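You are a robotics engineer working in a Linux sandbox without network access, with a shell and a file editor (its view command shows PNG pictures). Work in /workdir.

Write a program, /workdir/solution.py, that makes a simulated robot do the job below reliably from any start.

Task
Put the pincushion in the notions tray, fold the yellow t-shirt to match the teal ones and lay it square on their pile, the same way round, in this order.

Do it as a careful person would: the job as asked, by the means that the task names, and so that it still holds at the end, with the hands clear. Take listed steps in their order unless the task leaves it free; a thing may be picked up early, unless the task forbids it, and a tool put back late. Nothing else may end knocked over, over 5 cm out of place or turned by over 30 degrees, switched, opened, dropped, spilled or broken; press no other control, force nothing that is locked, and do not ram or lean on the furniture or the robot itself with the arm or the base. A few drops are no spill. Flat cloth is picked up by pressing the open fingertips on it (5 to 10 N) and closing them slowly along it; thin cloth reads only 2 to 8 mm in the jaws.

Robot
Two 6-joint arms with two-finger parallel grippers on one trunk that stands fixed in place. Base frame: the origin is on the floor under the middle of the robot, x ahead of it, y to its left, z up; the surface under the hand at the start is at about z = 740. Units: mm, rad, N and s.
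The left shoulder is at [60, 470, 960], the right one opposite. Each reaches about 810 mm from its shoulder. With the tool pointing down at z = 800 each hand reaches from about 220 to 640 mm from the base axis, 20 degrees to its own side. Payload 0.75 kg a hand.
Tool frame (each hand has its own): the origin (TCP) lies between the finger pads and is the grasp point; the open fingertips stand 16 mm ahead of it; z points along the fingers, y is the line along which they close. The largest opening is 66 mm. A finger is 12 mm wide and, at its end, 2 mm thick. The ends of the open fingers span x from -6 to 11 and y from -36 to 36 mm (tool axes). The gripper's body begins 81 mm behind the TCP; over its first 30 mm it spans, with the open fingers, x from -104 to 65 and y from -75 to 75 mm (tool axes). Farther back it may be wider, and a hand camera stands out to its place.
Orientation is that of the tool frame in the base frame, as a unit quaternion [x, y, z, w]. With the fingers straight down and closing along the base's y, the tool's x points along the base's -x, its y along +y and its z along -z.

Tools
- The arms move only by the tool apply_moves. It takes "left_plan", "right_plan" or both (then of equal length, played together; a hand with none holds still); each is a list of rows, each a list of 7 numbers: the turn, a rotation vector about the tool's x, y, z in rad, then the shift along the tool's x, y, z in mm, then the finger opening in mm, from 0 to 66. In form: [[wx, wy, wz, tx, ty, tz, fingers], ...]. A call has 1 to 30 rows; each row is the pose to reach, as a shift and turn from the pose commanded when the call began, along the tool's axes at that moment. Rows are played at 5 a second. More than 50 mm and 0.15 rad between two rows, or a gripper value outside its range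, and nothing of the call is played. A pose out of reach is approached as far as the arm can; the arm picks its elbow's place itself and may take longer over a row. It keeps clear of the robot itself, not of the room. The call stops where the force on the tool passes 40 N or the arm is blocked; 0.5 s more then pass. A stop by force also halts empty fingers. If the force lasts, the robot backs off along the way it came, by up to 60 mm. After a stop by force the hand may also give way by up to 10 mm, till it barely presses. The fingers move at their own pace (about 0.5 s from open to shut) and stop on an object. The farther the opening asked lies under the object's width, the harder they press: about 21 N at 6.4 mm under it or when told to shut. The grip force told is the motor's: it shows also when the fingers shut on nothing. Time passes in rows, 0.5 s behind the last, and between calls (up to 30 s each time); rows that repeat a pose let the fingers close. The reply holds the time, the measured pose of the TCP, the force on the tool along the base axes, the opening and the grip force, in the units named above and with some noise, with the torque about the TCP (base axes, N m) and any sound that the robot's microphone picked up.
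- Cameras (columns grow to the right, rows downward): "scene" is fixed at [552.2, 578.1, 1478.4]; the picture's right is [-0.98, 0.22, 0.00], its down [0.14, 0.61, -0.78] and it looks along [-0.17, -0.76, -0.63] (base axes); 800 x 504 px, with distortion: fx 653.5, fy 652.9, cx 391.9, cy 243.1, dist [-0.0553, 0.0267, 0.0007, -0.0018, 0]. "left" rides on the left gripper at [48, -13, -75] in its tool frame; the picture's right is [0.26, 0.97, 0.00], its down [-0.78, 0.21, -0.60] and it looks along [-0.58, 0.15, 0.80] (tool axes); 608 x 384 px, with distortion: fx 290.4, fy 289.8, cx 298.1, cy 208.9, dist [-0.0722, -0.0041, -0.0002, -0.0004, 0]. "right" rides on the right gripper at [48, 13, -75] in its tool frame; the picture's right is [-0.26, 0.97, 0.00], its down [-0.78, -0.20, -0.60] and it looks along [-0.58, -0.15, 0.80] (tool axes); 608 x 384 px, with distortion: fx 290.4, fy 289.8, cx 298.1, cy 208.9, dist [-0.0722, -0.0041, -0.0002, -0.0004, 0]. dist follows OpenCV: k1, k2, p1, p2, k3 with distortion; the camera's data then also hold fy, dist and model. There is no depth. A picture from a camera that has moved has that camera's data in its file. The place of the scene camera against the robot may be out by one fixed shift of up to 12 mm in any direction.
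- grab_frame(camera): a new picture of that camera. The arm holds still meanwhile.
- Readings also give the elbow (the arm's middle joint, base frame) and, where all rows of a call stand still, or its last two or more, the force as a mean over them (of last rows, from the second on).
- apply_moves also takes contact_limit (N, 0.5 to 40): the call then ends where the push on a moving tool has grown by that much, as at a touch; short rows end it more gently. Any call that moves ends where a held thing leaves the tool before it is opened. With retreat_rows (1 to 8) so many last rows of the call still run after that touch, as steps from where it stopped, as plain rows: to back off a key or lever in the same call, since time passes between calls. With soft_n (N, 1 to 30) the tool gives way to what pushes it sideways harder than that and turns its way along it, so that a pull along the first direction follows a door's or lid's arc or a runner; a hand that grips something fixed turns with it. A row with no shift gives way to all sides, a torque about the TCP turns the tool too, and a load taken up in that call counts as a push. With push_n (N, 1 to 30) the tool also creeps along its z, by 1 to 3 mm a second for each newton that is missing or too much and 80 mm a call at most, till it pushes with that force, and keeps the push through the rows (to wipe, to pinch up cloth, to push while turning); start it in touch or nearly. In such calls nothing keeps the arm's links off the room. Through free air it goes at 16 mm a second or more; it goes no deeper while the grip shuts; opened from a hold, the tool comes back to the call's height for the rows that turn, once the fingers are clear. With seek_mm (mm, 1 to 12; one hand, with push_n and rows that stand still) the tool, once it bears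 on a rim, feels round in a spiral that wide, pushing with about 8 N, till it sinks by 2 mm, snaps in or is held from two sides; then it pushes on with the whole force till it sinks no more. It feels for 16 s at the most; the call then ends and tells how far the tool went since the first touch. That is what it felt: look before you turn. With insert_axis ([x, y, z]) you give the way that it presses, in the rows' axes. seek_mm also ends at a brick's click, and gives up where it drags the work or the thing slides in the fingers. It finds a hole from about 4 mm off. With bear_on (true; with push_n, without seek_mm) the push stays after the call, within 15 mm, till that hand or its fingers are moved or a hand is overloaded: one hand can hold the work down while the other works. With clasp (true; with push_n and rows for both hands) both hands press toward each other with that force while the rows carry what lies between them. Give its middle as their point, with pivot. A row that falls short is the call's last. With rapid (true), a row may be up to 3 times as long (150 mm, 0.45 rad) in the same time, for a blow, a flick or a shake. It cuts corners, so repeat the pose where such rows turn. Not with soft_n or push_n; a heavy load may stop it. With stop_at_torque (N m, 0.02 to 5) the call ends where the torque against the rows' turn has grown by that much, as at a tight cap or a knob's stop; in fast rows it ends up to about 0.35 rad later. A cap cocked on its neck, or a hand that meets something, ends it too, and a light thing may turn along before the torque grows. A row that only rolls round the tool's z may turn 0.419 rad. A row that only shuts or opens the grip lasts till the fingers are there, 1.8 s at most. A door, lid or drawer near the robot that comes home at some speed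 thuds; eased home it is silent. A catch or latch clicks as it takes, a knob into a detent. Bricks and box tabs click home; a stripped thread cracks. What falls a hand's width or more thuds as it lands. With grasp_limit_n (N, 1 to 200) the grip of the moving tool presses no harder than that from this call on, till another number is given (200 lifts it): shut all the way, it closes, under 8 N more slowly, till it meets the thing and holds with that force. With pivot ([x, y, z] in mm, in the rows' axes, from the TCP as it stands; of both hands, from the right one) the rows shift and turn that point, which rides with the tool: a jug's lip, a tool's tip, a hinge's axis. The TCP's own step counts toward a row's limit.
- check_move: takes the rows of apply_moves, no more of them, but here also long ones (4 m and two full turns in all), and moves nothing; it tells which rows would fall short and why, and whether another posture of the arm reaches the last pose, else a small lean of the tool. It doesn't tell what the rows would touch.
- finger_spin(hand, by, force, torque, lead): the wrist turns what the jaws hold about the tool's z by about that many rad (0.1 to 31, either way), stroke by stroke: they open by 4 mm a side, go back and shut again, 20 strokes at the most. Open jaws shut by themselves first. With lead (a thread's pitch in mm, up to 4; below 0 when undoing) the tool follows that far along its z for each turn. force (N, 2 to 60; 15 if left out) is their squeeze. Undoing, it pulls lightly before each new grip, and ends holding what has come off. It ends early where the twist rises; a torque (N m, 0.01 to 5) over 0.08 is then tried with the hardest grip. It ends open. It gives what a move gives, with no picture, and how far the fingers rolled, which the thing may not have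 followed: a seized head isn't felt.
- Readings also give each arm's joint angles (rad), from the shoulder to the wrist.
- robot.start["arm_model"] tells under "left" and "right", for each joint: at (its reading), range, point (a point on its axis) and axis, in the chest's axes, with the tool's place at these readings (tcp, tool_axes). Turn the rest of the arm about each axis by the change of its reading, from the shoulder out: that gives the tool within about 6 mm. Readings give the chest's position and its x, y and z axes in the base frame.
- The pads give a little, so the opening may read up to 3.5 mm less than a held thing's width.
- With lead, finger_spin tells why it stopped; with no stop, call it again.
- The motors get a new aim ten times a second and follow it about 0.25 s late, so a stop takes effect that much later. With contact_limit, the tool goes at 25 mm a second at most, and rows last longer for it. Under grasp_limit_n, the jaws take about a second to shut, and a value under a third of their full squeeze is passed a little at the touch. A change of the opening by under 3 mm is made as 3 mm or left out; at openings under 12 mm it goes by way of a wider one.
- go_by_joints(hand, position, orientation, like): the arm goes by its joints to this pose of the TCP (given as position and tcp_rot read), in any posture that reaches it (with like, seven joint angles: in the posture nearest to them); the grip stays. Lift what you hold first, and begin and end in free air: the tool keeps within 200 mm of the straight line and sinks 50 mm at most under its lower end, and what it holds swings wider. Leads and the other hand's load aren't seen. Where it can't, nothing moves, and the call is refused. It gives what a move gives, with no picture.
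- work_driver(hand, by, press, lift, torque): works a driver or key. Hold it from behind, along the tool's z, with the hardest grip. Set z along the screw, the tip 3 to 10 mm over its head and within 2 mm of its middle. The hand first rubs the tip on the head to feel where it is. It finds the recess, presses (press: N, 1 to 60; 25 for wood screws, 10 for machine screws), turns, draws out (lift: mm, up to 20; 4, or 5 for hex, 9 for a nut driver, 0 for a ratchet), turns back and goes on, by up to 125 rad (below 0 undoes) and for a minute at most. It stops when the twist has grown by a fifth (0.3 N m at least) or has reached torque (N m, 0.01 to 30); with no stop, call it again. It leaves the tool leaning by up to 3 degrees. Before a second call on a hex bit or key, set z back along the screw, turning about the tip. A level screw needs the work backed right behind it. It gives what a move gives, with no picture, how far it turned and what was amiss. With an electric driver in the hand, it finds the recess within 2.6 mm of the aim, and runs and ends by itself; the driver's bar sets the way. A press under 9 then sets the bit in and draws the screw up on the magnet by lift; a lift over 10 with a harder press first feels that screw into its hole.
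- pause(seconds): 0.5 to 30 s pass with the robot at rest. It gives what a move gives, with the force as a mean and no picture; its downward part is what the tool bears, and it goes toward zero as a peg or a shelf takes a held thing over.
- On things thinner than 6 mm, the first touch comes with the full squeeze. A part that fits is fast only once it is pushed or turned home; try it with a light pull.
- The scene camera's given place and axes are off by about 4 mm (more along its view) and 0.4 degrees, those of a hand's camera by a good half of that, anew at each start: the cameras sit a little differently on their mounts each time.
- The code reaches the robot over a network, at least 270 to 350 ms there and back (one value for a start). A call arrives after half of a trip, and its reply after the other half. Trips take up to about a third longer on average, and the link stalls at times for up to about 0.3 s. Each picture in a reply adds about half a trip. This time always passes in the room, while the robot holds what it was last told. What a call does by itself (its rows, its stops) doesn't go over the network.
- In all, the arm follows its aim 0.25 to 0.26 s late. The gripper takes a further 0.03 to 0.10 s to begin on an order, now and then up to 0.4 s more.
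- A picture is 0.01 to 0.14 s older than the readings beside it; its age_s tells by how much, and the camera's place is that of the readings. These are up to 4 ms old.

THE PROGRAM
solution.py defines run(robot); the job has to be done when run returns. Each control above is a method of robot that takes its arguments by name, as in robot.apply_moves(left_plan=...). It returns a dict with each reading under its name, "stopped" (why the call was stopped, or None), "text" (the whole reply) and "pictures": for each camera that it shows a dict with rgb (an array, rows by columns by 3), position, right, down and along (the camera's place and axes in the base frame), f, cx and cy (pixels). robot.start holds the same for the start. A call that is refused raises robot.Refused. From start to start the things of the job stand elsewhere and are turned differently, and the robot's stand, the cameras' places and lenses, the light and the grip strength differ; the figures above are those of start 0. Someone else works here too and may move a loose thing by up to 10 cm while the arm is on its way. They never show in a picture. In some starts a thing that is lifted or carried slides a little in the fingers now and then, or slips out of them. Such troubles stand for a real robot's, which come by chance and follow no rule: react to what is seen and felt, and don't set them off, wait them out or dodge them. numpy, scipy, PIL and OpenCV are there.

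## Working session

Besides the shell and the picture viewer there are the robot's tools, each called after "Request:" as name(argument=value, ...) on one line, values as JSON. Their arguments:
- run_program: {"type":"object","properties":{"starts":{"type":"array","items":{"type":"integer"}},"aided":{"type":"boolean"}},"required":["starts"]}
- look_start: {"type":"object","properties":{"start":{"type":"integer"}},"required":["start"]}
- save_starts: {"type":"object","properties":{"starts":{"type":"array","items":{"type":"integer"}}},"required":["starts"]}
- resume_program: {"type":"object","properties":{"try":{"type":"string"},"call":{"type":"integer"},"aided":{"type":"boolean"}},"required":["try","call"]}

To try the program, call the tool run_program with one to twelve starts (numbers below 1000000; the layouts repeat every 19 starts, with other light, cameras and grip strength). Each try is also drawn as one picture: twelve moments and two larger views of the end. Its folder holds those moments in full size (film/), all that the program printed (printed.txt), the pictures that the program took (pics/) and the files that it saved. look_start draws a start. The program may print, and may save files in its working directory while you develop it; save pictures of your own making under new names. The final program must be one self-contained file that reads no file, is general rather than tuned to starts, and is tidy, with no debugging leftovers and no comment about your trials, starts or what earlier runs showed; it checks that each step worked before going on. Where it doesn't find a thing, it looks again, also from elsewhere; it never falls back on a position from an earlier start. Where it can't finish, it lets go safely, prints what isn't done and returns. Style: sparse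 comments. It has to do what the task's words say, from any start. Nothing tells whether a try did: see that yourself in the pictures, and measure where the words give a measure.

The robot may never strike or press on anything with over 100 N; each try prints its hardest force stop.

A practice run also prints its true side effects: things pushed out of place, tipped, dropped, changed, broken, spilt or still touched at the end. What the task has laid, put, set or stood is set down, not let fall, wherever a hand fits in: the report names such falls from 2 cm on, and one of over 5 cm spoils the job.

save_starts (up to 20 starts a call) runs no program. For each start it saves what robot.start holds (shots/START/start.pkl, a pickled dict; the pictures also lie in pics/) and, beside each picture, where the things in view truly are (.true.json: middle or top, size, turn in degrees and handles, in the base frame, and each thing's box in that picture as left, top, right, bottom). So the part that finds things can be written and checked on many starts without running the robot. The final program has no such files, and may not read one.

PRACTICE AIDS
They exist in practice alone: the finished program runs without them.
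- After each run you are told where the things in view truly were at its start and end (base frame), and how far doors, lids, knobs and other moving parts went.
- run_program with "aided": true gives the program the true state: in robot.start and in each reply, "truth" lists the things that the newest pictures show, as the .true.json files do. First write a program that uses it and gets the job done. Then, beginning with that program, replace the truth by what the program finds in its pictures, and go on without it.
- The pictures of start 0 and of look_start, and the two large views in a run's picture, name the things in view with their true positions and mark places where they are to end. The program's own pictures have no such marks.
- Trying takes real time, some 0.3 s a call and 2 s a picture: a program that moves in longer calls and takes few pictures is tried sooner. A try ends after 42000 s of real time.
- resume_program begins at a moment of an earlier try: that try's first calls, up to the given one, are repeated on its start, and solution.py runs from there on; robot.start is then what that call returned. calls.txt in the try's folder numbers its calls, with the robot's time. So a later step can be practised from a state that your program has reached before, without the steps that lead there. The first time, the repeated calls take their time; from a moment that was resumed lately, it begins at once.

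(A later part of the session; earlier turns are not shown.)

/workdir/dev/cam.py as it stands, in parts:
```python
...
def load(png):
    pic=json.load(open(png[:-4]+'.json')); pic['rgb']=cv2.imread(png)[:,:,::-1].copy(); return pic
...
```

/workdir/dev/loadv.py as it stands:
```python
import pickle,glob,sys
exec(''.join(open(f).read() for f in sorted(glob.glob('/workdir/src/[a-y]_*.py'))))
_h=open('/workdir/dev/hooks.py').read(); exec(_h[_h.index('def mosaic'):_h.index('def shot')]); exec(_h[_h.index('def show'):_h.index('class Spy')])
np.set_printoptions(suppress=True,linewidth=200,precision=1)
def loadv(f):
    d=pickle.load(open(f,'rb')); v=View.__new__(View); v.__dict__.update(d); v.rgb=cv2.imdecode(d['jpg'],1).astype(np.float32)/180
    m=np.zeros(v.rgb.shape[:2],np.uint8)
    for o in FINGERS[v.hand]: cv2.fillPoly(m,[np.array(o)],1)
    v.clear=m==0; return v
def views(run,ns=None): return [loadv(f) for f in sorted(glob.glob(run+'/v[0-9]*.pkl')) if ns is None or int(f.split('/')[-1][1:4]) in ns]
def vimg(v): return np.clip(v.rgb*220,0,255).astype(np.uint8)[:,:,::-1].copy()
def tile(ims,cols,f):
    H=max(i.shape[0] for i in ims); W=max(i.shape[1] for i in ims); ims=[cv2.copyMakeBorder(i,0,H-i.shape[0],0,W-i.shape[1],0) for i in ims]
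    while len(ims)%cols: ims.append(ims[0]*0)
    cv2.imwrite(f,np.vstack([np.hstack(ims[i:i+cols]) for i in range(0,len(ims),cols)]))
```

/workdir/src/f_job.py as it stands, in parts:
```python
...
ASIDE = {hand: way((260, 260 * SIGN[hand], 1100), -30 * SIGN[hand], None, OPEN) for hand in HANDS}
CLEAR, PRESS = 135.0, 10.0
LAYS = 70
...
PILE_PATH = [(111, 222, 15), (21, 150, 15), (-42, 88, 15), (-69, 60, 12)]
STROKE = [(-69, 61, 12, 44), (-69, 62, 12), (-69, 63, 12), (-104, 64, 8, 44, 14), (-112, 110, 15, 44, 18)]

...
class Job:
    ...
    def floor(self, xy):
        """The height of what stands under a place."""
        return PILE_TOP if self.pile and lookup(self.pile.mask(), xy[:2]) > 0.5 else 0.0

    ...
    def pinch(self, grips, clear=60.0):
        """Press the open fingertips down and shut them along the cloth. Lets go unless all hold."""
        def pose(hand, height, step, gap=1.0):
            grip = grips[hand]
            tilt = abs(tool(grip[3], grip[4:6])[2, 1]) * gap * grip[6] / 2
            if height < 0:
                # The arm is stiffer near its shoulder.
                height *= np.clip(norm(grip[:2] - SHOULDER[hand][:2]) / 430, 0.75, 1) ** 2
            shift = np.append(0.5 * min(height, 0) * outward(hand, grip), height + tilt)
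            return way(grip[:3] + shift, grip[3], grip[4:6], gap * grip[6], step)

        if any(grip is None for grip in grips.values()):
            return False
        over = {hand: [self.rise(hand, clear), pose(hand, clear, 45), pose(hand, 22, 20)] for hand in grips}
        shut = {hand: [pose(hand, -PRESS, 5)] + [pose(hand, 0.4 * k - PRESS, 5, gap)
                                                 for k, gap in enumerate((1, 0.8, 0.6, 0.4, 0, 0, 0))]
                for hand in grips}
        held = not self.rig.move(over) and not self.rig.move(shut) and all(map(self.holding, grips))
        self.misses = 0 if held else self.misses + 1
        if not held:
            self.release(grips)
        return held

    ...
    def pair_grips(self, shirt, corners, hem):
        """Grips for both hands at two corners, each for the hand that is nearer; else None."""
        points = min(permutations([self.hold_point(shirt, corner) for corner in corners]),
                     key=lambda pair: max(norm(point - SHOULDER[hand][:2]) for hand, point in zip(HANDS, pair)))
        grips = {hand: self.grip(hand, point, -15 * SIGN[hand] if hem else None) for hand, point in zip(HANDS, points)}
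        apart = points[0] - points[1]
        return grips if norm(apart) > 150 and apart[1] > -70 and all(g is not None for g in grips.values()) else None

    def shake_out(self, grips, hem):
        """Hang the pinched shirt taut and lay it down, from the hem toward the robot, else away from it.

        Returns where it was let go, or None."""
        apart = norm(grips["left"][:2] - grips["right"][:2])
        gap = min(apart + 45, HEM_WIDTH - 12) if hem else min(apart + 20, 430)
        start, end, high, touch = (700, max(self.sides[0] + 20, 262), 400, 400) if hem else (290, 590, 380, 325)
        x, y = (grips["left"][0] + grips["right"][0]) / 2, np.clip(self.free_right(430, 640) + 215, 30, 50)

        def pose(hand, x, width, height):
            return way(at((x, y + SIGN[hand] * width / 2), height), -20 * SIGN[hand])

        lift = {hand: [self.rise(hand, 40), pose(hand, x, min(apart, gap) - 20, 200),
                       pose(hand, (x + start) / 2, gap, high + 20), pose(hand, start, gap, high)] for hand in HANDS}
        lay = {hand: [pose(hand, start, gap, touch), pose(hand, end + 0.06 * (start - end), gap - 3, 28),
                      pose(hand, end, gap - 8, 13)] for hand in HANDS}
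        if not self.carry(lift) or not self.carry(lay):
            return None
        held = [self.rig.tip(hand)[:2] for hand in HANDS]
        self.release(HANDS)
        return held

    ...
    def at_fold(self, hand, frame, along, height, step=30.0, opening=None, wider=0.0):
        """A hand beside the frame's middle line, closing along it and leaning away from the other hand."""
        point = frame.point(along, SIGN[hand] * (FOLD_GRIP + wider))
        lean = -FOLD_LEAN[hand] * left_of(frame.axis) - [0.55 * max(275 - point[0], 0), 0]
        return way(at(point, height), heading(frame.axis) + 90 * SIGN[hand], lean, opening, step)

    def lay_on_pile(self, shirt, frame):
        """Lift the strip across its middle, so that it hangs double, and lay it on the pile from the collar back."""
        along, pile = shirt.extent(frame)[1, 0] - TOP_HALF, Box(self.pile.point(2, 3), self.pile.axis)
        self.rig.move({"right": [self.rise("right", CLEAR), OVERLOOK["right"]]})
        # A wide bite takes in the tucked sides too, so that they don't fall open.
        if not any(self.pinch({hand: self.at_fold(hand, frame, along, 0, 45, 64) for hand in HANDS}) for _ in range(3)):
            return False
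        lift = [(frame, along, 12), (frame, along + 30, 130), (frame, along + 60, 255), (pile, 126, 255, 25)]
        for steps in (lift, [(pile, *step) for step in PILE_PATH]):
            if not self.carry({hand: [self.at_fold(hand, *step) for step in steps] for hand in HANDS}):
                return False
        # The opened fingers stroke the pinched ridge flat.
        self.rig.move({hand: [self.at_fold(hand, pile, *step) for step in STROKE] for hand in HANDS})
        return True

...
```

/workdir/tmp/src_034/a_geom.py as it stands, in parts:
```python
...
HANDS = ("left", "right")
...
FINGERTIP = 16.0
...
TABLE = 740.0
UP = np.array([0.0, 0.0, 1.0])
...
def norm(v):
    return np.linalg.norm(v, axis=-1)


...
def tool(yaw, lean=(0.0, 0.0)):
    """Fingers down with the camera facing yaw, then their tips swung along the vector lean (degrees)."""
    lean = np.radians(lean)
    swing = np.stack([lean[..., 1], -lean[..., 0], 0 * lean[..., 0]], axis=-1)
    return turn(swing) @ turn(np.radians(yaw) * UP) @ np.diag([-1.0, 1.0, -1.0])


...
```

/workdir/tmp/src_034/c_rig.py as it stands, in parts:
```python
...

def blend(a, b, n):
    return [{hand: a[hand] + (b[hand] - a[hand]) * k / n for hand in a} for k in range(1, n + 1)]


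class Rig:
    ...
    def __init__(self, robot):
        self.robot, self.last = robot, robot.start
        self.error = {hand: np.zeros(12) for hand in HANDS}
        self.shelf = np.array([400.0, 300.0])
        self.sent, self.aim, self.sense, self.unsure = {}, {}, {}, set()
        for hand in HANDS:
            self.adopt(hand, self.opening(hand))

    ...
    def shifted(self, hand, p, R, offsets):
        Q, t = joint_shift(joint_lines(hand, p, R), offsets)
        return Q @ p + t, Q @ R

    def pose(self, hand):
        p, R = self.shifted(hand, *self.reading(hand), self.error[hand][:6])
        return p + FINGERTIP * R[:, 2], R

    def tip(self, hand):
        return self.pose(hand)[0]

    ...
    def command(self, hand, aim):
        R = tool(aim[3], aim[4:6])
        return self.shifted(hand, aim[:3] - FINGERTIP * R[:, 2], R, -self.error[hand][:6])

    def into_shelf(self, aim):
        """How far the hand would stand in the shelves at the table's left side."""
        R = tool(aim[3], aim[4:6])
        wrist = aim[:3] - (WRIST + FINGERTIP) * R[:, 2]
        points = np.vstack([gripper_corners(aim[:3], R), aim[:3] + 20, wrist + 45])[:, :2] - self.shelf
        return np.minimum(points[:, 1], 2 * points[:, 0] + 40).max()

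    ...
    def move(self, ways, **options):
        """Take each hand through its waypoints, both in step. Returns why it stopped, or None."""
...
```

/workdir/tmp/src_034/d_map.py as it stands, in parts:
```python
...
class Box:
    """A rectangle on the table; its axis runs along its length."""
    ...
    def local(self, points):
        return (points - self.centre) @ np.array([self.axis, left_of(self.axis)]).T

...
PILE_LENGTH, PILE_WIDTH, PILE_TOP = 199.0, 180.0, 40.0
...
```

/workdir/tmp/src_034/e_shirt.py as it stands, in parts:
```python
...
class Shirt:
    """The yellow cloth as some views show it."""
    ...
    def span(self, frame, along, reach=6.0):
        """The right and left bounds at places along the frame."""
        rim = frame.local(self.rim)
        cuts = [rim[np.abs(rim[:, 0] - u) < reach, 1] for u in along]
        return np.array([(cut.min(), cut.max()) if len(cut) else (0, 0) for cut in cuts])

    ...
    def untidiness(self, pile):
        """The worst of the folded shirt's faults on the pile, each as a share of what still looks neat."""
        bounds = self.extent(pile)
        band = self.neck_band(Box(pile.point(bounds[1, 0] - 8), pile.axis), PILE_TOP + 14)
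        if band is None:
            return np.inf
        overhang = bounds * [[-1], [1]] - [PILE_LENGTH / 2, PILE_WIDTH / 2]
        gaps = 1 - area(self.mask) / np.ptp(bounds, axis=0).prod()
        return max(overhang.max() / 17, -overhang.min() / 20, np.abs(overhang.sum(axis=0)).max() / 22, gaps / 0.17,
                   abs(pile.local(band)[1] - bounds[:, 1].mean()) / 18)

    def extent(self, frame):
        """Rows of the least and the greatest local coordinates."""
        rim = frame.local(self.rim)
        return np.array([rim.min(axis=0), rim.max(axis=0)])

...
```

```bash
cd /workdir && cat src/a_geom.py src/b_view.py src/d_map.py
```

```text
"""Pincushion into the tray, then spread, fold and stack the yellow t-shirt."""
from functools import partial
from itertools import permutations, product

import cv2
import numpy as np
from scipy import ndimage, optimize
from scipy.spatial.transform import Rotation

HANDS = ("left", "right")
SIGN = {"left": 1.0, "right": -1.0}
SHOULDER = {hand: np.array([60.0, 470.0 * SIGN[hand], 960.0]) for hand in HANDS}
UPPER_ARM, FOREARM, WRIST = 305.85, 300.0, 199.75
FINGERTIP = 16.0
GRIPPER_CORNERS = np.array([(x, y, -81 - FINGERTIP) for x, y in ((65, 25), (65, -25), (15, 75), (15, -75),
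                                                                 (-104, 45), (-104, -45))])
OPEN = 66.0
TABLE = 740.0
UP = np.array([0.0, 0.0, 1.0])


class Failed(Exception):
    """A step can't be done."""


# ---------------------------------------------------------------- geometry

def norm(v):
    return np.linalg.norm(v, axis=-1)


def unit(v):
    return v / np.maximum(norm(v), 1e-9)[..., None]


def dot(a, b):
    return (a * b).sum(axis=-1)


def turn(rotvec):
    return Rotation.from_rotvec(rotvec).as_matrix()


def rotvec(R):
    return Rotation.from_matrix(R).as_rotvec()


def heading(v):
    return float(np.degrees(np.arctan2(v[1], v[0])))


def toward(degrees):
    return np.array([np.cos(np.radians(degrees)), np.sin(np.radians(degrees))])


def wrap(degrees, period=360.0):
    return (degrees + period / 2) % period - period / 2


def left_of(v):
    return np.array([-v[1], v[0]])


def at(xy, height=0.0):
    return np.array([xy[0], xy[1], TABLE + height])


def tool(yaw, lean=(0.0, 0.0)):
    """Fingers down with the camera facing yaw, then their tips swung along the vector lean (degrees)."""
    lean = np.radians(lean)
    swing = np.stack([lean[..., 1], -lean[..., 0], 0 * lean[..., 0]], axis=-1)
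    return turn(swing) @ turn(np.radians(yaw) * UP) @ np.diag([-1.0, 1.0, -1.0])


def outward(hand, point):
    return unit(np.asarray(point)[:2] - SHOULDER[hand][:2])


def joint_lines(hand, p, R):
    """Directions of the six joint axes at a tool pose, and a point on each."""
    wrist = p - WRIST * R[..., 2]
    shoulder = SHOULDER[hand] + 0 * wrist
    span = norm(wrist - shoulder)[..., None]
    ahead = unit(wrist - shoulder)
    side = unit(np.cross(UP, ahead))
    cos_bend = np.clip((span ** 2 + UPPER_ARM ** 2 - FOREARM ** 2) / (2 * span * UPPER_ARM), -1, 1)
    elbow = shoulder + UPPER_ARM * (cos_bend * ahead + np.sqrt(1 - cos_bend ** 2) * np.cross(ahead, side))
    forearm = unit(wrist - elbow)
    axes = [UP + 0 * side, side, side, forearm, unit(np.cross(forearm, R[..., 2])), R[..., 2]]
    return np.array(axes), np.array([shoulder, shoulder, elbow, wrist, wrist, wrist])


def joint_shift(lines, offsets):
    """The rigid motion (Q, t) of the tool when the joints turn by the offsets."""
    Q, t = np.eye(3), np.zeros(3)
    for step, point in zip(turn(lines[0] * offsets[:, None]), lines[1]):
        Q, t = Q @ step, t + Q @ (point - step @ point)
    return Q, t


def joint_steps(hand, start, end):
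    """The joints' turns in degrees between two nearby tool poses."""
    axes, points = joint_lines(hand, *end)
    jacobian = np.vstack([np.cross(axes, end[0] - points).T, axes.T])
    return np.degrees(np.linalg.lstsq(jacobian, np.r_[end[0] - start[0], rotvec(end[1] @ start[1].T)], rcond=None)[0])


def joint_lag(hand, p, R, sense):
    """How far weight and friction leave the joints off their command, when they last moved in that sense."""
    axes, points = joint_lines(hand, p, R)
    load = dot(np.cross(UP, points[3] + 50 * R[:, 2] - points), axes) / 300
    sag = np.array([0, -0.27, 0.28, 0, 0, 0]) + np.array([0, 0.9, 0.27, 3.6, 1.9, 0]) * load
    friction = np.array([0.25, 0.47 * abs(load[1]), 0.58, 0.17, 0.2, 0.37])
    return np.radians(sag - friction * sense)


def gripper_corners(tip, R):
    return tip + np.swapaxes(R @ GRIPPER_CORNERS.T, -1, -2)


def reachable(hand, tip, R):
    """Whether the fingertips get there well inside the joint limits, clear of table and base plate."""
    axes, points = joint_lines(hand, tip - FINGERTIP * R[..., 2], R)
    span = norm(points[3] - points[0])
    pitch = np.arccos(np.clip(dot(axes[3], axes[5]), -1, 1))
    roll = np.degrees(np.arctan2(dot(np.cross(axes[4], R[..., 1]), axes[5]), dot(axes[4], R[..., 1])))
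    upright = wrap(heading(outward(hand, tip)) - np.degrees(np.arctan2(-R[..., 1, 0], -R[..., 0, 0])))
    corners = gripper_corners(tip, R)
    clear = (corners[..., 2] > TABLE + 4) & ((corners[..., 0] > 188) | (corners[..., 2] > 888))
    elbow = (points[2] - points[0])[..., 2]
    return ((span > 170) & (span < 590) & (elbow > 58) & (pitch > 0.25) & (pitch < 2.08) & clear.all(axis=-1)
            & (dot(axes[4], axes[1]) > 0.1) & (np.abs(upright + wrap(roll - upright)) < 165))


def least_lean(hand, tip, yaw, lean, direction):
    """The lean, changed as little as possible along direction so that the arm reaches; else None."""
    extra = np.array(sorted(range(-30, 95), key=abs), float)
    leans = lean + extra[:, None] * direction
    good = reachable(hand, tip, tool(yaw, leans))
    return leans[np.argmax(good)] if good.any() else None


# ---------------------------------------------------------------- pictures

# Where the open fingers stand in a hand camera's picture, with a margin.
FINGERS = {
    "left": [[(0, 132), (130, 114), (219, 110), (220, 156), (104, 384), (0, 384)],
             [(386, 158), (402, 156), (608, 256), (608, 384), (410, 384), (381, 196)]],
    "right": [[(608, 122), (470, 106), (382, 103), (381, 150), (503, 384), (608, 384)],
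              [(215, 152), (199, 150), (0, 256), (0, 384), (190, 384), (220, 190)]],
}


class View:
    """A hand camera's picture, white-balanced on the table top."""

    def __init__(self, hand, picture, p, R):
        self.hand, self.R = hand, R
        self.lines = joint_lines(hand, p, R)
        self.read_place = np.array(picture["position"], float)
        self.read_axes = np.array([picture[k] for k in ("right", "down", "along")], float).T
        self.place, self.axes = self.read_place, self.read_axes
        self.K = np.array([[picture["f"], 0, picture["cx"]],
                           [0, picture.get("fy", picture["f"]), picture["cy"]], [0, 0, 1]])
        self.dist = np.array(picture.get("dist", np.zeros(5)), float)
        rgb = np.asarray(picture["rgb"], np.float32)
        fingers = np.zeros(rgb.shape[:2], np.uint8)
        for outline in FINGERS[hand]:
            cv2.fillPoly(fingers, [np.array(outline)], 1)
        self.clear = fingers == 0
        pixels = cv2.blur(rgb, (5, 5))[self.clear][::7]
        least = pixels.min(axis=1)
        white = pixels[least >= 0.85 * np.percentile(least, 97)]
        self.rgb = rgb / np.maximum(np.median(white, axis=0), 1)

    def correct(self, error):
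        """Place the camera by an arm's errors: six joint offsets, the mount's turn and shift."""
        Q, t = joint_shift(self.lines, error[:6])
        self.axes = Q @ turn(self.R @ error[6:9]) @ self.read_axes
        self.place = Q @ (self.read_place + self.R @ error[9:12]) + t
        return self

    def project(self, points):
        q = (np.asarray(points, float) - self.place) @ self.axes
        x, y = (q[..., i] / np.maximum(q[..., 2], 1e-6) for i in (0, 1))
        k1, k2, p1, p2, _ = self.dist
        r2 = np.minimum(x * x + y * y, 2.5)
        gain = 1 + k1 * r2 + k2 * r2 * r2
        u = x * gain + 2 * p1 * x * y + p2 * (r2 + 2 * x * x)
        v = y * gain + 2 * p2 * x * y + p1 * (r2 + 2 * y * y)
        uv = np.stack([u, v], axis=-1) * np.diag(self.K)[:2] + self.K[:2, 2]
        return np.where(r2[..., None] < 2.5, uv, -100.0)

    def rays(self, pixels):
        pixels = np.array(pixels, float).reshape(-1, 1, 2)
        xy = cv2.undistortPointsIter(pixels, self.K, self.dist, None, None, (3, 30, 1e-8))[:, 0]
        return np.column_stack([xy, np.ones(len(xy))])

    def ground(self, rays, height=0.0):
        rays = rays @ self.axes.T
        reach = (self.place[2] - TABLE - height) / np.maximum(-rays[..., 2:], 1e-3)
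        return self.place[:2] + rays[..., :2] * reach

    def table_borders(self):
        """Straight borders of the white top, as pairs of rays with the top on their left."""
        rgb = cv2.undistort(self.rgb, self.K, self.dist)
        clear = cv2.undistort(self.clear.astype(np.float32), self.K, self.dist) > 0.99
        soft = cv2.blur(rgb, (3, 3))
        white = (soft.min(axis=2) > 0.78 * soft.max(axis=2)) & (soft.min(axis=2) > 0.35) & clear
        blue = np.clip(200 * rgb[..., 2], 0, 255).astype(np.uint8)
        found = cv2.createLineSegmentDetector().detect(blue)[0]
        borders = []
        for a, b in ([] if found is None else found.reshape(-1, 2, 2).astype(float)):
            if norm(b - a) < 35:
                continue
            along, normal = np.linspace(a, b, 12), left_of(unit(b - a))

            def beside(image, offset):
                return ndimage.map_coordinates(image, (along + offset * normal).T[::-1], order=0).mean()

            if beside(blue, 3) > beside(blue, -3):
                a, b, normal = b, a, -normal
            if min(beside(white, -4), beside(white, -10)) > 0.7 and beside(clear, 3) > 0.7:
                borders.append((np.array([a, b]) - self.K[:2, 2]) / np.diag(self.K)[:2])
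        return np.concatenate([np.reshape(borders, (-1, 2, 2)), np.ones((len(borders), 2, 1))], axis=2)


# ---------------------------------------------------------------- calibration

ERROR_SPREAD = np.r_[np.radians([2, 0.7, 0.7, 4, 3, 3]), np.radians([0.25] * 3), [1.5] * 3]
SIDE_AXIS = np.array([0, 0, 1, 1])
SIDE_SIGN = np.array([-1.0, 1.0, -1.0, 1.0])


def calibrate(views):
    """Fit both arms' errors so that all views show the same rectangular table top.

    Returns the errors, the top's sides (near, far, right, left) and the pixels of border that agree."""
    borders = [view.table_borders() for view in views]
    lengths = [norm(b[:, 1] - b[:, 0]) * view.K[0, 0] for view, b in zip(views, borders)]

    def place(x):
        errors = dict(zip(HANDS, x[:24].reshape(2, 12) * ERROR_SPREAD))
        for view in views:
            view.correct(errors[view.hand])
        return errors

    def classify():
        kinds, offsets = [], []
        for view, b in zip(views, borders):
            ends = view.ground(b)
            run = ends[:, 1] - ends[:, 0]
            bearing = np.degrees(np.arctan2(-run[:, 0], run[:, 1]))
            off = np.abs(wrap(bearing[:, None] - np.array([180, 0, -90, 90])))
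            kind = off.argmin(axis=1)
            offsets.append(ends.mean(axis=1)[np.arange(len(b)), SIDE_AXIS[kind]])
            kinds.append(np.where(off.min(axis=1) < 16, kind, -1))
        return kinds, offsets

    def misses(x, kinds, directions_only):
        place(x)
        out = []
        for view, b, kind in zip(views, borders, kinds):
            rays = b @ view.axes.T / norm(b)[..., None]
            axis, row = SIDE_AXIS[kind], np.arange(len(b))
            if directions_only:
                miss = np.cross(rays[:, 0], rays[:, 1])[row, 1 - axis][:, None] * [0.5, -0.5]
            else:
                normal = np.zeros((len(b), 3))
                normal[row, axis] = view.place[2] - TABLE
                normal[:, 2] = x[24 + kind] - view.place[axis]
                miss = np.einsum("nkj,nj->nk", rays, normal / norm(normal)[:, None])
            out.append(np.where(kind[:, None] >= 0, miss * view.K[0, 0], 100.0))
        return np.concatenate(out)

    def refine(x, kinds, directions_only, tolerance):
        for _ in range(3):
            miss = misses(x, kinds, directions_only)
            trust = 1 / (1 + (miss ** 2).mean(axis=1) / tolerance ** 2)
            weight = trust * np.sqrt(np.concatenate(lengths) / 100) / max(tolerance, 0.6)

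            def cost(y):
                return np.r_[(misses(y, kinds, directions_only) * weight[:, None]).ravel(), y[:24]]

            now = cost(x)
            J = np.array([cost(x + step) - now for step in 1e-3 * np.eye(28)]).T / 1e-3
            x = x - np.linalg.solve(J.T @ J + 1e-6 * np.eye(28), J.T @ now)
        return x

    x = np.zeros(28)
    place(x)
    for tolerance in (6, 3, 1.5):
        x = refine(x, classify()[0], True, tolerance)
    kinds, offsets = classify()
    kind, offset, length = map(np.concatenate, (kinds, offsets, lengths))
    for side in range(4):
        out, weight = SIDE_SIGN[side] * offset[kind == side], length[kind == side]
        if not len(out):
            return None
        support = (np.abs(out[:, None] - out) < 30) @ weight
        outermost = out[support > 0.3 * support.max()].max()
        x[24 + side] = SIDE_SIGN[side] * out[np.argmax(support * (out > outermost - 80))]
    for tolerance in (12, 6, 3, 1.5, 0.8):
        x = refine(x, classify()[0], False, tolerance)
    good = np.abs(misses(x, classify()[0], False)).max(axis=1) < 1.5
    owner = np.concatenate([[view.hand] * len(b) for view, b in zip(views, borders)])
    return place(x), x[24:], min(length[good & (owner == hand)].sum() for hand in HANDS)


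# ---------------------------------------------------------------- maps of the table

CELL = 2.0
ORIGIN = np.array([100.0, -820.0])
GRID = ORIGIN + CELL * np.stack(np.meshgrid(np.arange(440), np.arange(640)), axis=-1)


def is_yellow(r, g, b):
    return (b < 0.66 * g) & (g > 0.55 * r) & (g < 1.05 * r) & (r > 0.15)


def is_red(r, g, b):
    return (g < 0.62 * r) & (b > 0.66 * g) & (r > 0.15)


def is_teal(r, g, b):
    return (g > 1.11 * r) & (b > 1.06 * r) & (g > 0.12) & (r < 0.68)


def is_wood(r, g, b, pale=0.83):
    return (b > 0.53 * g) & (b < pale * g) & (g > 0.66 * r) & (g < 0.95 * r) & (r > 0.3)


def top_down(view, height, grid=GRID):
    """The view as a map at that height over the table, and where it shows anything."""
    points = np.concatenate([grid, np.full(grid.shape[:2] + (1,), TABLE + height)], axis=-1)
    u, v = np.moveaxis(view.project(points).astype(np.float32), -1, 0)
    seen = cv2.remap(view.clear.astype(np.float32), u, v, cv2.INTER_LINEAR) > 0.99
    return cv2.remap(view.rgb, u, v, cv2.INTER_LINEAR), seen


def footprint(views, colour, height):
    """Where every view that sees a place shows the colour, and where any view sees."""
    agreed, known = np.ones(GRID.shape[:2], bool), np.zeros(GRID.shape[:2], bool)
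    for view in views:
        rgb, seen = top_down(view, height)
        match = colour(*np.moveaxis(cv2.GaussianBlur(rgb, (0, 0), 0.6), -1, 0))
        seen &= match | ~grow(rgb.max(axis=2) < 0.28, 4)
        agreed &= match | ~seen
        known |= seen
    return agreed & known, known


def seam_map(views, colour, height):
    """Thin dark lines on cloth of that colour."""
    seams = np.zeros(GRID.shape[:2], np.float32)
    for view in views:
        rgb, seen = top_down(view, height)
        shade = np.log(rgb[..., 1] + 0.05)
        inside = grow(seen & colour(*np.moveaxis(rgb, -1, 0)), -6)
        ridge = cv2.GaussianBlur(shade, (0, 0), 3.0) - cv2.GaussianBlur(shade, (0, 0), 0.9)
        seams = np.maximum(seams, np.where(inside, ridge, 0))
    return seams


def grow(mask, mm):
    size = 2 * int(round(abs(mm) / CELL)) + 1
    operation = cv2.dilate if mm > 0 else cv2.erode
    return operation(mask.astype(np.uint8), cv2.getStructuringElement(cv2.MORPH_ELLIPSE, (size, size))) > 0


def blobs(mask):
    """The mask's separate parts without their holes, largest first."""
    labels, count = ndimage.label(ndimage.binary_fill_holes(mask))
    sizes = np.bincount(labels.ravel())[1:]
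    return [labels == k + 1 for k in np.argsort(-sizes)[:min(count, 6)]]


def area(mask):
    return mask.sum() * CELL ** 2


def depth_in(mask):
    return cv2.distanceTransform(mask.astype(np.uint8), cv2.DIST_L2, 5) * CELL


def lookup(image, points):
    index = (np.asarray(points, float) - ORIGIN) / CELL
    flat = ndimage.map_coordinates(image.astype(float, copy=False), index.reshape(-1, 2).T[::-1], order=1)
    return flat.reshape(index.shape[:-1])


def outline(mask):
    contours, _ = cv2.findContours(mask.astype(np.uint8), cv2.RETR_EXTERNAL, cv2.CHAIN_APPROX_NONE)
    return ORIGIN + CELL * max(contours, key=cv2.contourArea)[:, 0]


def filled(polygon):
    mask = np.zeros(GRID.shape[:2], np.uint8)
    return cv2.fillPoly(mask, [np.round((polygon - ORIGIN) / CELL).astype(np.int32)], 1) > 0


class Box:
    """A rectangle on the table; its axis runs along its length."""

    def __init__(self, centre, axis, length=0.0, width=0.0):
        self.centre, self.axis, self.length, self.width = np.array(centre, float), axis, length, width

    @classmethod
    def around(cls, mask, near=None):
        centre, (a, b), angle = cv2.minAreaRect(GRID[mask].astype(np.float32))
        axis = toward(angle)
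        if (b > a) if near is None else (abs(axis @ near) < 0.707):
            axis, a, b = left_of(axis), b, a
        return cls(centre, axis if near is None or axis @ near > 0 else -axis, a, b)

    def point(self, along, across=0.0):
        return self.centre + np.multiply.outer(along, self.axis) + np.multiply.outer(across, left_of(self.axis))

    def local(self, points):
        return (points - self.centre) @ np.array([self.axis, left_of(self.axis)]).T

    def mask(self, margin=0.0):
        return (np.abs(self.local(GRID)) < np.array([self.length, self.width]) / 2 + margin).all(axis=-1)


CUSHION_SIZE, CUSHION_HEIGHT = 53.0, 33.0
TRAY_LENGTH, TRAY_WIDTH, TRAY_FLOOR, TRAY_RIM = 170.0, 110.0, 5.0, 22.0
PILE_LENGTH, PILE_WIDTH, PILE_TOP = 199.0, 180.0, 40.0


def find_cushion(views, top, floor=0.0):
    red = footprint(views, is_red, floor + CUSHION_HEIGHT / 2)[0]
    for part in blobs(grow(grow(red & top, 4), -4)):
        hull = filled(cv2.convexHull(GRID[part].astype(np.float32))[:, 0])
        box = Box.around(hull)
        if 0.65 * CUSHION_SIZE < box.width and box.length < 1.45 * CUSHION_SIZE and red[hull].mean() > 0.62:
            return GRID[hull].mean(axis=0)
    return None


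def find_tray(views, top):
    """The patch of wood colour nearest the tray's size. In warm light, shadows pass for pale wood."""
    def misfit(box):
        return abs(box.length - TRAY_LENGTH) + 2 * abs(box.width - TRAY_WIDTH)

    woods = [footprint(views, partial(is_wood, pale=pale), TRAY_RIM - 4)[0] & top for pale in (0.83, 0.79, 0.75)]
    boxes = [Box.around(part) for wood in woods for part in blobs(grow(grow(grow(wood, -2), 8), -6))]
    return min((box for box in boxes if misfit(box) < 40), key=misfit, default=None)


def free_spot(views, tray):
    """The place in the tray farthest from its rim and from what lies in it."""
    wood, known = footprint(views, is_wood, TRAY_RIM - 4)
    room = depth_in(tray.mask(-4) & (grow(grow(wood, 6), -6) | ~known))
    return GRID[room > room.max() - 3].mean(axis=0) if room.max() > 10 else tray.centre


def pile_sized(box, tolerance):
    return max(abs(box.length - PILE_LENGTH), abs(box.width - PILE_WIDTH)) < tolerance


def find_pile(views, top):
    """The teal shirts, with the box's axis pointing to the collar."""
    parts = blobs(grow(grow(footprint(views, is_teal, PILE_TOP / 2 - 2)[0] & top, -4), 4))
    if not parts or area(parts[0]) < 0.5 * PILE_LENGTH * PILE_WIDTH:
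        return None
    seams, box = seam_map(views, is_teal, PILE_TOP), Box.around(parts[0])
    collar = max((box.axis, -box.axis), key=lambda end: (seams[Box(box.centre + 58 * end, end, 50, 80).mask()] ** 2).mean())
    return Box(box.centre, collar, box.length, box.width)
```

```bash
cd /workdir && cat tmp/sp2.py; cat dev/hooks.py; cat dev/z0.py; cat tmp/ff.py; cat tmp/p2.py
```

```text
exec(open('dev/loadv.py').read())
import re
for n,m,p,vn,j in pickle.load(open('tmp/stacks.pkl','rb')):
    s=Shirt(m,[]); pile=Box(**p); sp=s.span(pile,np.arange(-80,61,20),3)
    c=np.array([pile.local(q) for a in (1,-1) for q in s.outermost(pile,a,1)])
    print(n,j.split()[5].ljust(4),'R',(-sp[:,0]).round().astype(int),'L',sp[:,1].round().astype(int),'c',c.round().astype(int).tolist(),'|',re.search(r'corners (.*\]\]) neck',j)[1].replace(' ',''))
import time, pickle, os, traceback
np.set_printoptions(suppress=True, linewidth=220, precision=1)
T0 = time.time(); DEV = dict(n=0, truth={}, calls=0)
def log(*a):
    with open("log.txt", "a") as f: print(*a, file=f)
def show(m): return np.ascontiguousarray(np.swapaxes(m, 0, 1)[::-1, ::-1])
class Spy:
    def __init__(s, robot): s.r = robot; s.start = robot.start; s.Refused = robot.Refused; s.note(robot.start)
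    def note(s, r):
        for t in r.get("truth", []) or []:
            n = t["name"]
            if "teal" in n: n = "teal_top" if t["centre"][2] > 760 else "teal_low"
            if n == "notions tray" and "top" not in t: continue
            DEV["truth"][n] = t
        if "t" in r: DEV["t"] = r["t"]
        return r
    def __getattr__(s, k):
        def f(**kw):
            DEV["calls"] += 1
            return s.note(getattr(s.r, k)(**kw))
        return f
BALLS = np.array([(0, 48, -110, 32), (0, -48, -110, 32), (0, 0, -110, 36), (50, 0, -95, 24), (-98, 0, -140, 34), (-55, 0, -145, 22), (0, 0, -160, 40), (0, 0, -216, 48), (0, 0, -50, 25)], float)
def balls(h, a):
    R = tool(a[3], a[4:6]); _, pts = joint_lines(h, a[:3] - FINGERTIP * R[:, 2], R)
    return np.vstack([a[:3] + BALLS[:, :3] @ R.T, np.linspace(pts[3], pts[2], 6)]), np.r_[BALLS[:, 3], [48] * 6]
def hand_gap(aims):
    (p, r), (q, s) = (balls(h, aims[h]) for h in HANDS); return (norm(p[:, None] - q) - r[:, None] - s).min()
_move = Rig.move
def move(self, ways, **o):
    rows = self.plan(ways); g = min(hand_gap({**self.aim, **row}) for row in rows)
    if g < 25: log("  GAP", round(g))
    r = _move(self, ways, **o)
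    odd = [l for l in self.last["text"].split("\n") if l and not l.startswith(("t:", "left_", "right_", "chest", "left joints allow", "right joints allow", "stop"))]
    if odd: log("  TEXT", odd)
    log(f"  c{DEV['calls']} t={self.last['t']:.1f} w={time.time()-T0:.0f}", *[f"| {h[0]} {self.aim[h].round().astype(int).tolist()} err {self.tip(h)-self.aim[h][:3]} F {np.array(self.last[h+'_ft_force']).round().astype(int)} op {self.opening(h)}" for h in ways], r or "")
    return r
Rig.move = move
_view = Rig.view
def view(self, hand):
    v = _view(self, hand); DEV["n"] += 1; v.n = DEV["n"]
    pickle.dump(dict(hand=hand, place=v.place, axes=v.axes, K=v.K, dist=v.dist, R=v.R, lines=v.lines, read_place=v.read_place, read_axes=v.read_axes,
                     jpg=cv2.imencode(".png", np.clip(v.rgb * 180, 0, 255).astype(np.uint8))[1], truth=dict(DEV["truth"]), call=DEV["calls"]), open(f"v{v.n:03d}_{hand}.pkl", "wb"))
    return v
Rig.view = view
def mosaic(views, height=5):
    acc = np.zeros(GRID.shape[:2] + (3,), np.float32); W = np.zeros(GRID.shape[:2], np.float32)
    for v in views:
        rgb, seen = top_down(v, height); w = seen * (1.0 / (60 + norm(GRID - v.place[:2]))) ** 6 * 1e14 * np.minimum(depth_in(seen), 20) * np.where(rgb.max(2) < .28, 1e-3, 1)
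        acc += rgb * w[..., None]; W += w
    return np.clip(acc / np.maximum(W, 1e-20)[..., None] * 225, 0, 255).astype(np.uint8)[:, :, ::-1].copy()
def shot(job, name, marks=(), views=None, height=5, box=(170, 770, -290, 370), lines=()):
    im = mosaic(views, height); px = lambda p: tuple(int(round(c)) for c in (np.asarray(p[:2]) - ORIGIN) / CELL)
    Y = DEV["truth"].get("yellow t-shirt")
    if Y:
        for c, col in zip(Y["own_corners"] + [Y["neck"]], [(255, 0, 0), (255, 200, 0), (0, 0, 255), (255, 0, 255), (0, 160, 0)]): cv2.circle(im, px(c), 2, col, -1)
    for m in marks: cv2.drawMarker(im, px(m), (0, 0, 0), cv2.MARKER_TILTED_CROSS, 6)
    for l in lines: cv2.polylines(im, [np.array([px(p) for p in l])], True, (200, 0, 0), 1)
    a, b = px(box[::2]), px(box[1::2]); im = show(im[max(a[1], 0):b[1], max(a[0], 0):b[0]])
    DEV["s"] = DEV.get("s", 0) + 1; cv2.imwrite(f"m{DEV['s']:02d}_{name}.png", im)
    pickle.dump(dict(error=job.rig.error, sides=job.sides, pile=job.pile and vars(job.pile), tray=job.tray and vars(job.tray)), open("state.pkl", "wb"))
    log(f"SHOT {DEV['s']} {name} c{DEV['calls']} v{DEV['n']}", {k: Y[k] for k in ("own_corners", "neck", "lies_open", "top_z", "corners")} if Y else "")
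def scene(job, name):
    r = job.rig.robot.grab_frame(camera="scene"); DEV["s"] = DEV.get("s", 0) + 1
    cv2.imwrite(f"s{DEV['s']:02d}_{name}.png", r["pictures"]["scene"]["rgb"][:, :, ::-1])
    Y = DEV["truth"].get("yellow t-shirt")
    log(f"SCENE {DEV['s']} {name} c{DEV['calls']}", {k: Y[k] for k in ("own_corners", "neck", "top_z")} if Y else "", DEV["truth"].get("teal_top", {}).get("centre"))
def hand_pic(job, hand, name):
    v = job.rig.view(hand); DEV["s"] = DEV.get("s", 0) + 1
    cv2.imwrite(f"s{DEV['s']:02d}_{name}.png", np.clip(v.rgb * 220, 0, 255).astype(np.uint8)[:, :, ::-1])
def layout(robot):
    return int(np.argmin(norm(np.array(STARTS) - robot.start["left_position"])))
STARTS = [[288.4,18.2,1037.7],[347.8,56.5,970.0],[342.8,85.1,1005.0],[285.6,46.8,1056.9],[351.0,38.0,1004.6],[347.5,64.6,1024.0],[340.4,94.2,1029.4],[351.7,21.0,969.2],[336.0,109.4,1001.5],[286.6,39.9,1045.4],[341.7,88.3,970.6],[327.7,132.1,1031.3],[321.6,147.2,1045.0],[331.7,122.3,1008.4],[344.3,75.4,970.4],[333.5,116.2,1030.3],[324.5,141.7,1061.6],[338.0,103.2,971.2],[275.7,86.8,1047.9]]
def own(): return np.array(DEV["truth"]["yellow t-shirt"]["own_corners"])[:, :2]
def which(p):
    if "yellow t-shirt" not in DEV["truth"]: return "?"
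    d = norm(own() - p[:2]); return f"{['hem0','hem1','A','B'][d.argmin()]}@{d.min():.0f}"
def traced(name):
    f = getattr(Job, name)
    def g(job, *a, **k):
        if name == "search":
            c = DEV["calls"]; r = f(job, *a, **k)
            if DEV["calls"] > c: log("SEARCHED", a[0])
            return r
        log(f"> {name} c{DEV['calls']}"); r = f(job, *a, **k); log(f"< {name}", r if isinstance(r, (bool, type(None))) else ""); return r
    setattr(Job, name, g)
for _n in ("survey", "take_cushion", "set_cushion", "string_out", "shake_out", "spread", "tuck_side", "fold_sides", "slide_pile", "lay_on_pile", "clear_pile", "let_go", "search"): traced(_n)
_pinch = Job.pinch
def pinch(job, grips, *a, **k):
    log("PINCH", {h: None if g is None else (g[:2].round().tolist(), which(g)) for h, g in grips.items()}); r = _pinch(job, grips, *a, **k); log("  held", r); return r
Job.pinch = pinch
_see = Job.see_shirt
def see_shirt(job, *a, **k):
    s = _see(job, *a, **k); H = s.hem(True); F = s.flat()
    shot(job, "see", marks=list(s.corners()), views=s.views, lines=[H] if H else [])
    C = F and s.centred(F)
    log("  area", area(s.mask), "hem", H and (which(H[0]), which(H[1])), "flat", F and (F.centre, round(heading(F.axis), 1), np.ptp(s.extent(F)[:, 0]).round(), s.face_up(F), C and bool(s.full_length(C)) and round(float(s.roughness(C)), 2)))
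    return s
Job.see_shirt = see_shirt
_next = Job.next_lay
def next_lay(*a):
    r = _next(*a); log("NEXT", r[0]); return r
Job.next_lay = staticmethod(next_lay)
_tucked = Shirt.tucked
def tucked(s, frame, sides):
    r = _tucked(s, frame, sides); log("NOTE", "side1" if len(sides) == 1 else "strip", r, frame.centre, round(heading(frame.axis), 1), s.span(frame, np.arange(-340, -40, 40)).round().astype(int).T.tolist(), s.extent(frame)[:, 0]); return r
Shirt.tucked = tucked
def teal():
    T = DEV["truth"]; return [(T[k]["centre"][:2], T[k]["yaw"] + 90) for k in ("teal_top", "teal_low") if k in T]
def est(job): return job.pile.centre.round().tolist(), round(heading(job.pile.axis), 1), round(job.pile.length), round(job.pile.width)
_seep = Job.see_pile
def see_pile(job):
    r = _seep(job); log("PILE", est(job), teal()); return r
Job.see_pile = see_pile
def stack_shot(job, S, name):
    t = DEV["truth"].get("teal_top"); P = Box(t["centre"][:2], toward(t["yaw"] + 90), 199, 180) if t else job.pile; Y = DEV["truth"].get("yellow t-shirt")
    g = P.point(*np.meshgrid(np.arange(150, -150, -1.), np.arange(150, -150, -1.), indexing="ij")); im = np.clip(top_down(S.views[1], 55, g)[0] * 225, 0, 255).astype(np.uint8)[:, :, ::-1].copy()
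    px = lambda p: np.int32(150 - P.local(p)[..., ::-1])
    cv2.polylines(im, [px(S.rim)], True, (0, 0, 255), 1); cv2.rectangle(im, (60, 50), (240, 250), (200, 0, 0), 1)
    for c in (Y["corners"] + [Y["neck"]] if Y else []): cv2.circle(im, tuple(map(int, px(np.array(c[:2])))), 2, (0, 0, 0), -1)
    DEV["s"] = DEV.get("s", 0) + 1; cv2.imwrite(f"k{DEV['s']:02d}_{name}.png", im); b = S.extent(job.pile)
    log("STACK", name, f"v{DEV['n']} c{DEV['calls']}", "untidy", round(S.untidiness(job.pile), 2), "ext", b.round().ravel(), "gaps", round(1 - area(S.mask) / np.ptp(b, axis=0).prod(), 2), "est", P.local(job.pile.centre).round(), round(wrap(heading(job.pile.axis) - heading(P.axis))),
        *(["corners", P.local(np.array(Y["corners"])[:, :2]).round().astype(int).tolist(), "neck", P.local(np.array(Y["neck"][:2])).round(), "top", Y["top_z"], "own", P.local(own()).round().astype(int).tolist(), teal()] if Y else []))
_stack = Job.see_stack
def see_stack(job):
    S = _stack(job)
    if S: stack_shot(job, S, "stack")
    return S
Job.see_stack = see_stack
_run = run
def run(robot):
    try: vary(layout(robot)); _run(Spy(robot))
    except Exception:
        log(traceback.format_exc()); print(traceback.format_exc()[-300:])
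    print("wall", round(time.time() - T0), "t", DEV.get("t"))
def vary(L): pass

import sys,os; A=sys.argv[1:]; sys.argv=['x']; exec(open('/workdir/dev/fake.py').read().split("if __name__")[0])
for n in map(int,A[1:]):
    os.chdir('/workdir'); r=Fake(n,SH['N']); os.system('rm -rf tmp/fake; mkdir -p tmp/fake'); g={}; exec(compile(open('solution.py').read(),'/workdir/solution.py','exec'),g); g['LAYS']=5; g['Shirt'].roughness=lambda s,f:0.5; g['Shirt'].tucked=lambda s,f,k:True
    J=g['Job']; f=J.slide_pile
    def sp(job,goal):
        f(job,goal); r.T['teal_top']['centre'][:2]=job.pile.centre; r.T['teal_top']['yaw']=g['heading'](job.pile.axis)-90
    J.slide_pile=sp
    os.chdir('tmp/fake'); print('start',n); g['run'](r); os.system(f"grep -Ev '^  c|SHOT' log.txt | cut -c1-150 | tail -{A[0]}")
import re,glob,numpy as np
rows=[]
for d in sorted(glob.glob('runs/031_*')+glob.glob('runs/034_*')):
    L=open(d+'/log.txt').read().split('\n'); R={'l':[],'r':[]}
    for i,l in enumerate(L):
        if l.startswith('  held'):
            j=next(k for k in range(i-1,0,-1) if L[k].startswith('PINCH')); cs=[x for x in L[j:i] if x.startswith('  c')]
            if len(cs)<2: continue
            c=cs[-1] if 'True' in l else cs[-2]
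            for m in re.finditer(r'\| ([lr]) \[([^\]]*)\] err \[([^\]]*)\] F \[([^\]]*)\] op ([\d.]+)',c):
                a=np.array(m[2].split(','),float); e=np.array(m[3].split(),float); F=np.array(m[4].split(),float)
                if a[2]<750: R[m[1]].append((a[2]+e[2]-740,F[2],float(m[5]),np.hypot(a[0]-60,a[1]-(470 if m[1]=='l' else -470)),e[2])); rows.append(R[m[1]][-1])
    out=[d[5:]]
    for h in 'lr':
        A=np.array(R[h]); out.append(f"| {h} n{len(A)} z {np.percentile(A[:,0],[10,50,90]).round(1)} Fz {np.percentile(A[:,1],[10,50,100]).round()} empty {(A[:,2]<0.8).sum()}")
    print(*out)
A=np.array(rows)
for lo,hi in((-9,0),(0,1.5),(1.5,3),(3,4.5),(4.5,6),(6,20)):
    m=(A[:,0]>=lo)&(A[:,0]<hi); print(lo,hi,m.sum(),'F',np.median(A[m,1]),'empty',(A[m,2]<0.8).sum())
```

```bash
cd /workdir && python3 - <<'E'
import re
def sub(f,a,b):
    s=open(f).read(); assert s.count(a)==1,(f,a,s.count(a)); open(f,'w').write(s.replace(a,b))
c='src/c_rig.py'; j='src/f_job.py'; e='src/e_shirt.py'
sub(c,'''        self.shelf = np.array''','''        self.low = dict.fromkeys(HANDS, 0.0)
        self.shelf = np.array''')
sub(c,"return p + FINGERTIP * R[:, 2], R\n","return p + FINGERTIP * R[:, 2] - self.low[hand] * UP, R\n")
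sub(c,"return self.shifted(hand, aim[:3] - FINGERTIP * R[:, 2], R, -self.error[hand][:6])",
      "return self.shifted(hand, aim[:3] + self.low[hand] * UP - FINGERTIP * R[:, 2], R, -self.error[hand][:6])")
sub(c,'''    def into_shelf(self, aim):''','''    def touched(self, hand, height):
        """Learn from a touch at a known height how much lower than reckoned the fingertips are."""
        self.low[hand] = np.clip(self.low[hand] + 0.4 * np.clip(self.tip(hand)[2] - TABLE - height, -4, 4), -7, 7)

    def into_shelf(self, aim):''')
sub(c,'''def blend(a, b, n):''','''def finger_drop(aim):
    """How far the lower fingertip hangs under the middle of the two."""
    return abs(tool(aim[3], aim[4:6])[2, 1]) * aim[6] / 2


def blend(a, b, n):''')
sub(j,'''            tilt = abs(tool(grip[3], grip[4:6])[2, 1]) * gap * grip[6] / 2
''','')
sub(j,"height + tilt)","height + gap * finger_drop(grip))")
sub(j,'''        held = not self.rig.move(over) and not self.rig.move(shut) and all(map(self.holding, grips))
''','''        held = False
        if not self.rig.move(over):
            held = not self.rig.move(shut) and all(map(self.holding, grips))
            for hand, grip in grips.items():
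                if not self.floor(grip):
                    self.rig.touched(hand, CLOTH)
''')
sub(j,"CLEAR, PRESS = 135.0, 10.0","CLEAR, PRESS, CLOTH = 135.0, 10.0, 3.0")
sub(j,"norm(apart) > 150","norm(apart) > 175")
sub(j,"pose(hand, x, min(apart, gap) - 20, 200)","pose(hand, x, max(min(apart, gap) - 20, 185), 200)")
sub(j,"STROKE = [(-69, 61, 12, 44), (-69, 62, 12), (-69, 63, 12), (-104, 64, 8, 44, 14), (-112, 110, 15, 44, 18)]",
      "STROKE = [(-69, 61, 12, 44), (-69, 62, 12, 44), (-69, 63, 12, 44), (-104, 64, 8, 44, 14), (-112, 110, 15, 44, 18)]")
sub(j,'''        self.rig.move({hand: [self.at_fold(hand, pile, *step) for step in STROKE] for hand in HANDS})
''','''        stroke = {hand: np.array([self.at_fold(hand, pile, *step) for step in STROKE]) for hand in HANDS}
        for ways in stroke.values():
            ways[:, 2] += [finger_drop(aim) for aim in ways]
        self.rig.move(stroke)
''')
sub(e,'''        return max(overhang.max() / 17, -overhang.min() / 20, np.abs(overhang.sum(axis=0)).max() / 22, gaps / 0.17,
                   abs(pile.local(band)[1] - bounds[:, 1].mean()) / 18)''',
'''        dent = PILE_WIDTH / 2 - np.abs(self.span(pile, np.arange(-80, 61, 20), 3)).min()
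        return max(overhang.max() / 17, -overhang.min() / 20, np.abs(overhang.sum(axis=0)).max() / 22, gaps / 0.17,
                   dent / 21, abs(pile.local(band)[1] - bounds[:, 1].mean()) / 18)''')
E
cat > tmp/u1.py <<'E'
exec(open('dev/loadv.py').read())
for n,m,p,vn,j in pickle.load(open('tmp/stacks.pkl','rb')):
    s=Shirt(m,[]); pile=Box(**p); sp=s.span(pile,np.arange(-80,61,20),3); b=s.extent(pile)
    print(n,j.split()[5].ljust(4),round((90-np.abs(sp).min())/21,2), b.round().ravel(), np.abs(sp).min(axis=1).round())
E
dev/build.sh dev/z0.py; python3 tmp/u1.py; python3 tmp/ff.py 4 0 3
```

```text
1525 solution.py
031_114 0.96 0.15 [-102. -106.  101.   93.] [87. 87. 89. 87. 88. 93. 91. 90.]
031_115 0.64 0.43 [-98. -87. 104.  99.] [81. 81. 83. 85. 87. 87. 85. 83.]
031_116 1.23 1.14 [-108.  -76.  118.   98.] [70. 70. 66. 72. 74. 76. 74. 70.]
031_116 0.67 0.38 [-100.  -90.   98.   92.] [82. 82. 82. 82. 86. 88. 82. 82.]
031_117 0.88 0.43 [-96. -93. 100. 105.] [87. 85. 85. 89. 91. 93. 87. 81.]
031_119 0.73 1.14 [-100.  -88.  108.   98.] [66. 70. 78. 82. 84. 86. 88. 88.]
031_120 0.73 0.57 [-95. -98. 105.  98.] [78. 78. 86. 88. 90. 94. 96. 96.]
031_121 1.0  0.24 [-100. -101.  102.  101.] [ 85.  85.  89.  93.  95.  99.  99. 101.]
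031_121 0.83 0.38 [ -98. -100.  105.   98.] [82. 83. 89. 92. 93. 96. 97. 87.]
031_123 0.76 0.52 [-97. -95. 103.  89.] [81. 79. 83. 87. 89. 89. 87. 79.]
031_125 0.68 2.0 [-95. -94. 105.  86.] [48. 82. 72. 78. 84. 86. 82. 80.]
031_127 1.27 0.24 [-101. -107.  105.  101.] [ 85.  85.  89.  95.  97. 101. 101. 101.]
031_127 0.94 0.57 [ -96. -106.   98.   88.] [84. 84. 82. 84. 86. 88. 84. 78.]
031_129 1.48 0.27 [-102. -107.  119.  105.] [ 84.  89.  91.  94.  98. 102. 105. 103.]
031_129 1.12 0.52 [-101. -109.  107.   91.] [79. 81. 83. 85. 85. 87. 91. 89.]
031_129 1.06 0.48 [-93. -96.  97.  90.] [82. 80. 82. 84. 86. 88. 90. 90.]
031_129 1.04 0.66 [ -94. -102.   96.   99.] [76. 81. 83. 91. 92. 97. 99. 97.]
031_132 1.2  0.21 [ -99. -111.  106.   92.] [86. 86. 89. 90. 92. 89. 92. 92.]
031_132 0.87 0.18 [-101.  -94.  105.  104.] [86. 87. 90. 91. 94. 89. 92. 94.]
034_135 1.21 0.95 [-120.  -78.   82.  102.] [78. 76. 70. 72. 76. 72. 74. 74.]
034_135 1.56 0.42 [-112. -102.   93.  112.] [ 84.  89.  93.  94.  97. 101. 102.  81.]
034_135 1.06 1.05 [-111.  -88.   91.  108.] [70. 72. 68. 72. 82. 84. 86. 88.]
034_135 0.65 0.62 [-109.  -87.   93.  101.] [79. 81. 81. 85. 87. 83. 85. 77.]
034_137 1.05 1.23 [-113.  -89.   98.  102.] [85. 87. 88. 83. 82. 77. 73. 64.]
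034_137 0.68 0.56 [-100.  -90.  108.   89.] [78. 78. 80. 80. 82. 80. 82. 83.]
034_140 0.62 0.62 [-110.  -99.   92.   85.] [81. 81. 77. 79. 79. 81. 83. 77.]
034_141 1.53 0.37 [-98. -89. 110. 116.] [82. 83. 85. 88. 89. 85. 84. 83.]
034_141 1.09 0.55 [-97. -94. 114. 109.] [87. 87. 87. 87. 89. 91. 89. 78.]
034_141 0.78 0.27 [-101.  -96.  105.   98.] [86. 84. 87. 90. 88. 94. 96. 93.]
034_143 0.91 0.55 [-99. -89. 115.  91.] [87. 87. 84. 85. 83. 81. 82. 79.]
034_145 0.72 0.43 [-97. -95.  97.  89.] [85. 85. 81. 85. 87. 89. 87. 87.]
034_146 0.72 0.48 [-105.  -88.  107.   90.] [82. 86. 86. 86. 80. 86. 88. 86.]
034_147 0.81 0.66 [-101.  -94.  106.   87.] [76. 77. 82. 83. 85. 86. 87. 83.]
034_148 0.94 0.48 [-106. -100.  104.   98.] [86. 90. 94. 94. 96. 98. 96. 80.]
034_149 1.09 0.52 [-100.  -85.  118.   91.] [79. 81. 81. 81. 85. 85. 83. 79.]
034_149 0.91 1.1 [-97. -89. 115.  87.] [67. 75. 77. 81. 81. 81. 85. 79.]
034_150 0.85 0.48 [-104. -102.  106.   96.] [80. 80. 80. 84. 86. 90. 94. 94.]
034_151 0.69 0.21 [-97. -92. 110.  97.] [86. 87. 88. 89. 90. 90. 86. 92.]
STACK stack v48 c161 untidy inf ext [ 98. 231. 110. 237.] gaps -0.06 est [0. 0.] 0 corners [[-451, 413], [-451, 413], [-451, 413], [-451, 413]] neck [
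PILE ([403.0, -460.0], -7.0, 208, 190) [([np.float64(398.36743556469344), np.float64(-464.76078386233905)], -6.920652472318665), ([385.0, -476.0], -10
> let_go c166
< let_go None
< slide_pile None
PILE ([333.0, -532.0], 9.1, 209, 190) [([np.float64(328.787841796875), np.float64(-536.6740112304688)], 9.090276718139648), ([320.0, -546.0], 7.0)]
> let_go c166
< let_go None
start 0
Not done: the yellow t-shirt is not folded neatly on the pile in its place (the t-shirt could not be taken off the pile for another fold).
wall 21 t 390.9499999999998
start 3
Not done: the yellow t-shirt is not folded neatly on the pile in its place (the t-shirt could not be taken off the pile for another fold).
wall 21 t 393.94999999999976
```

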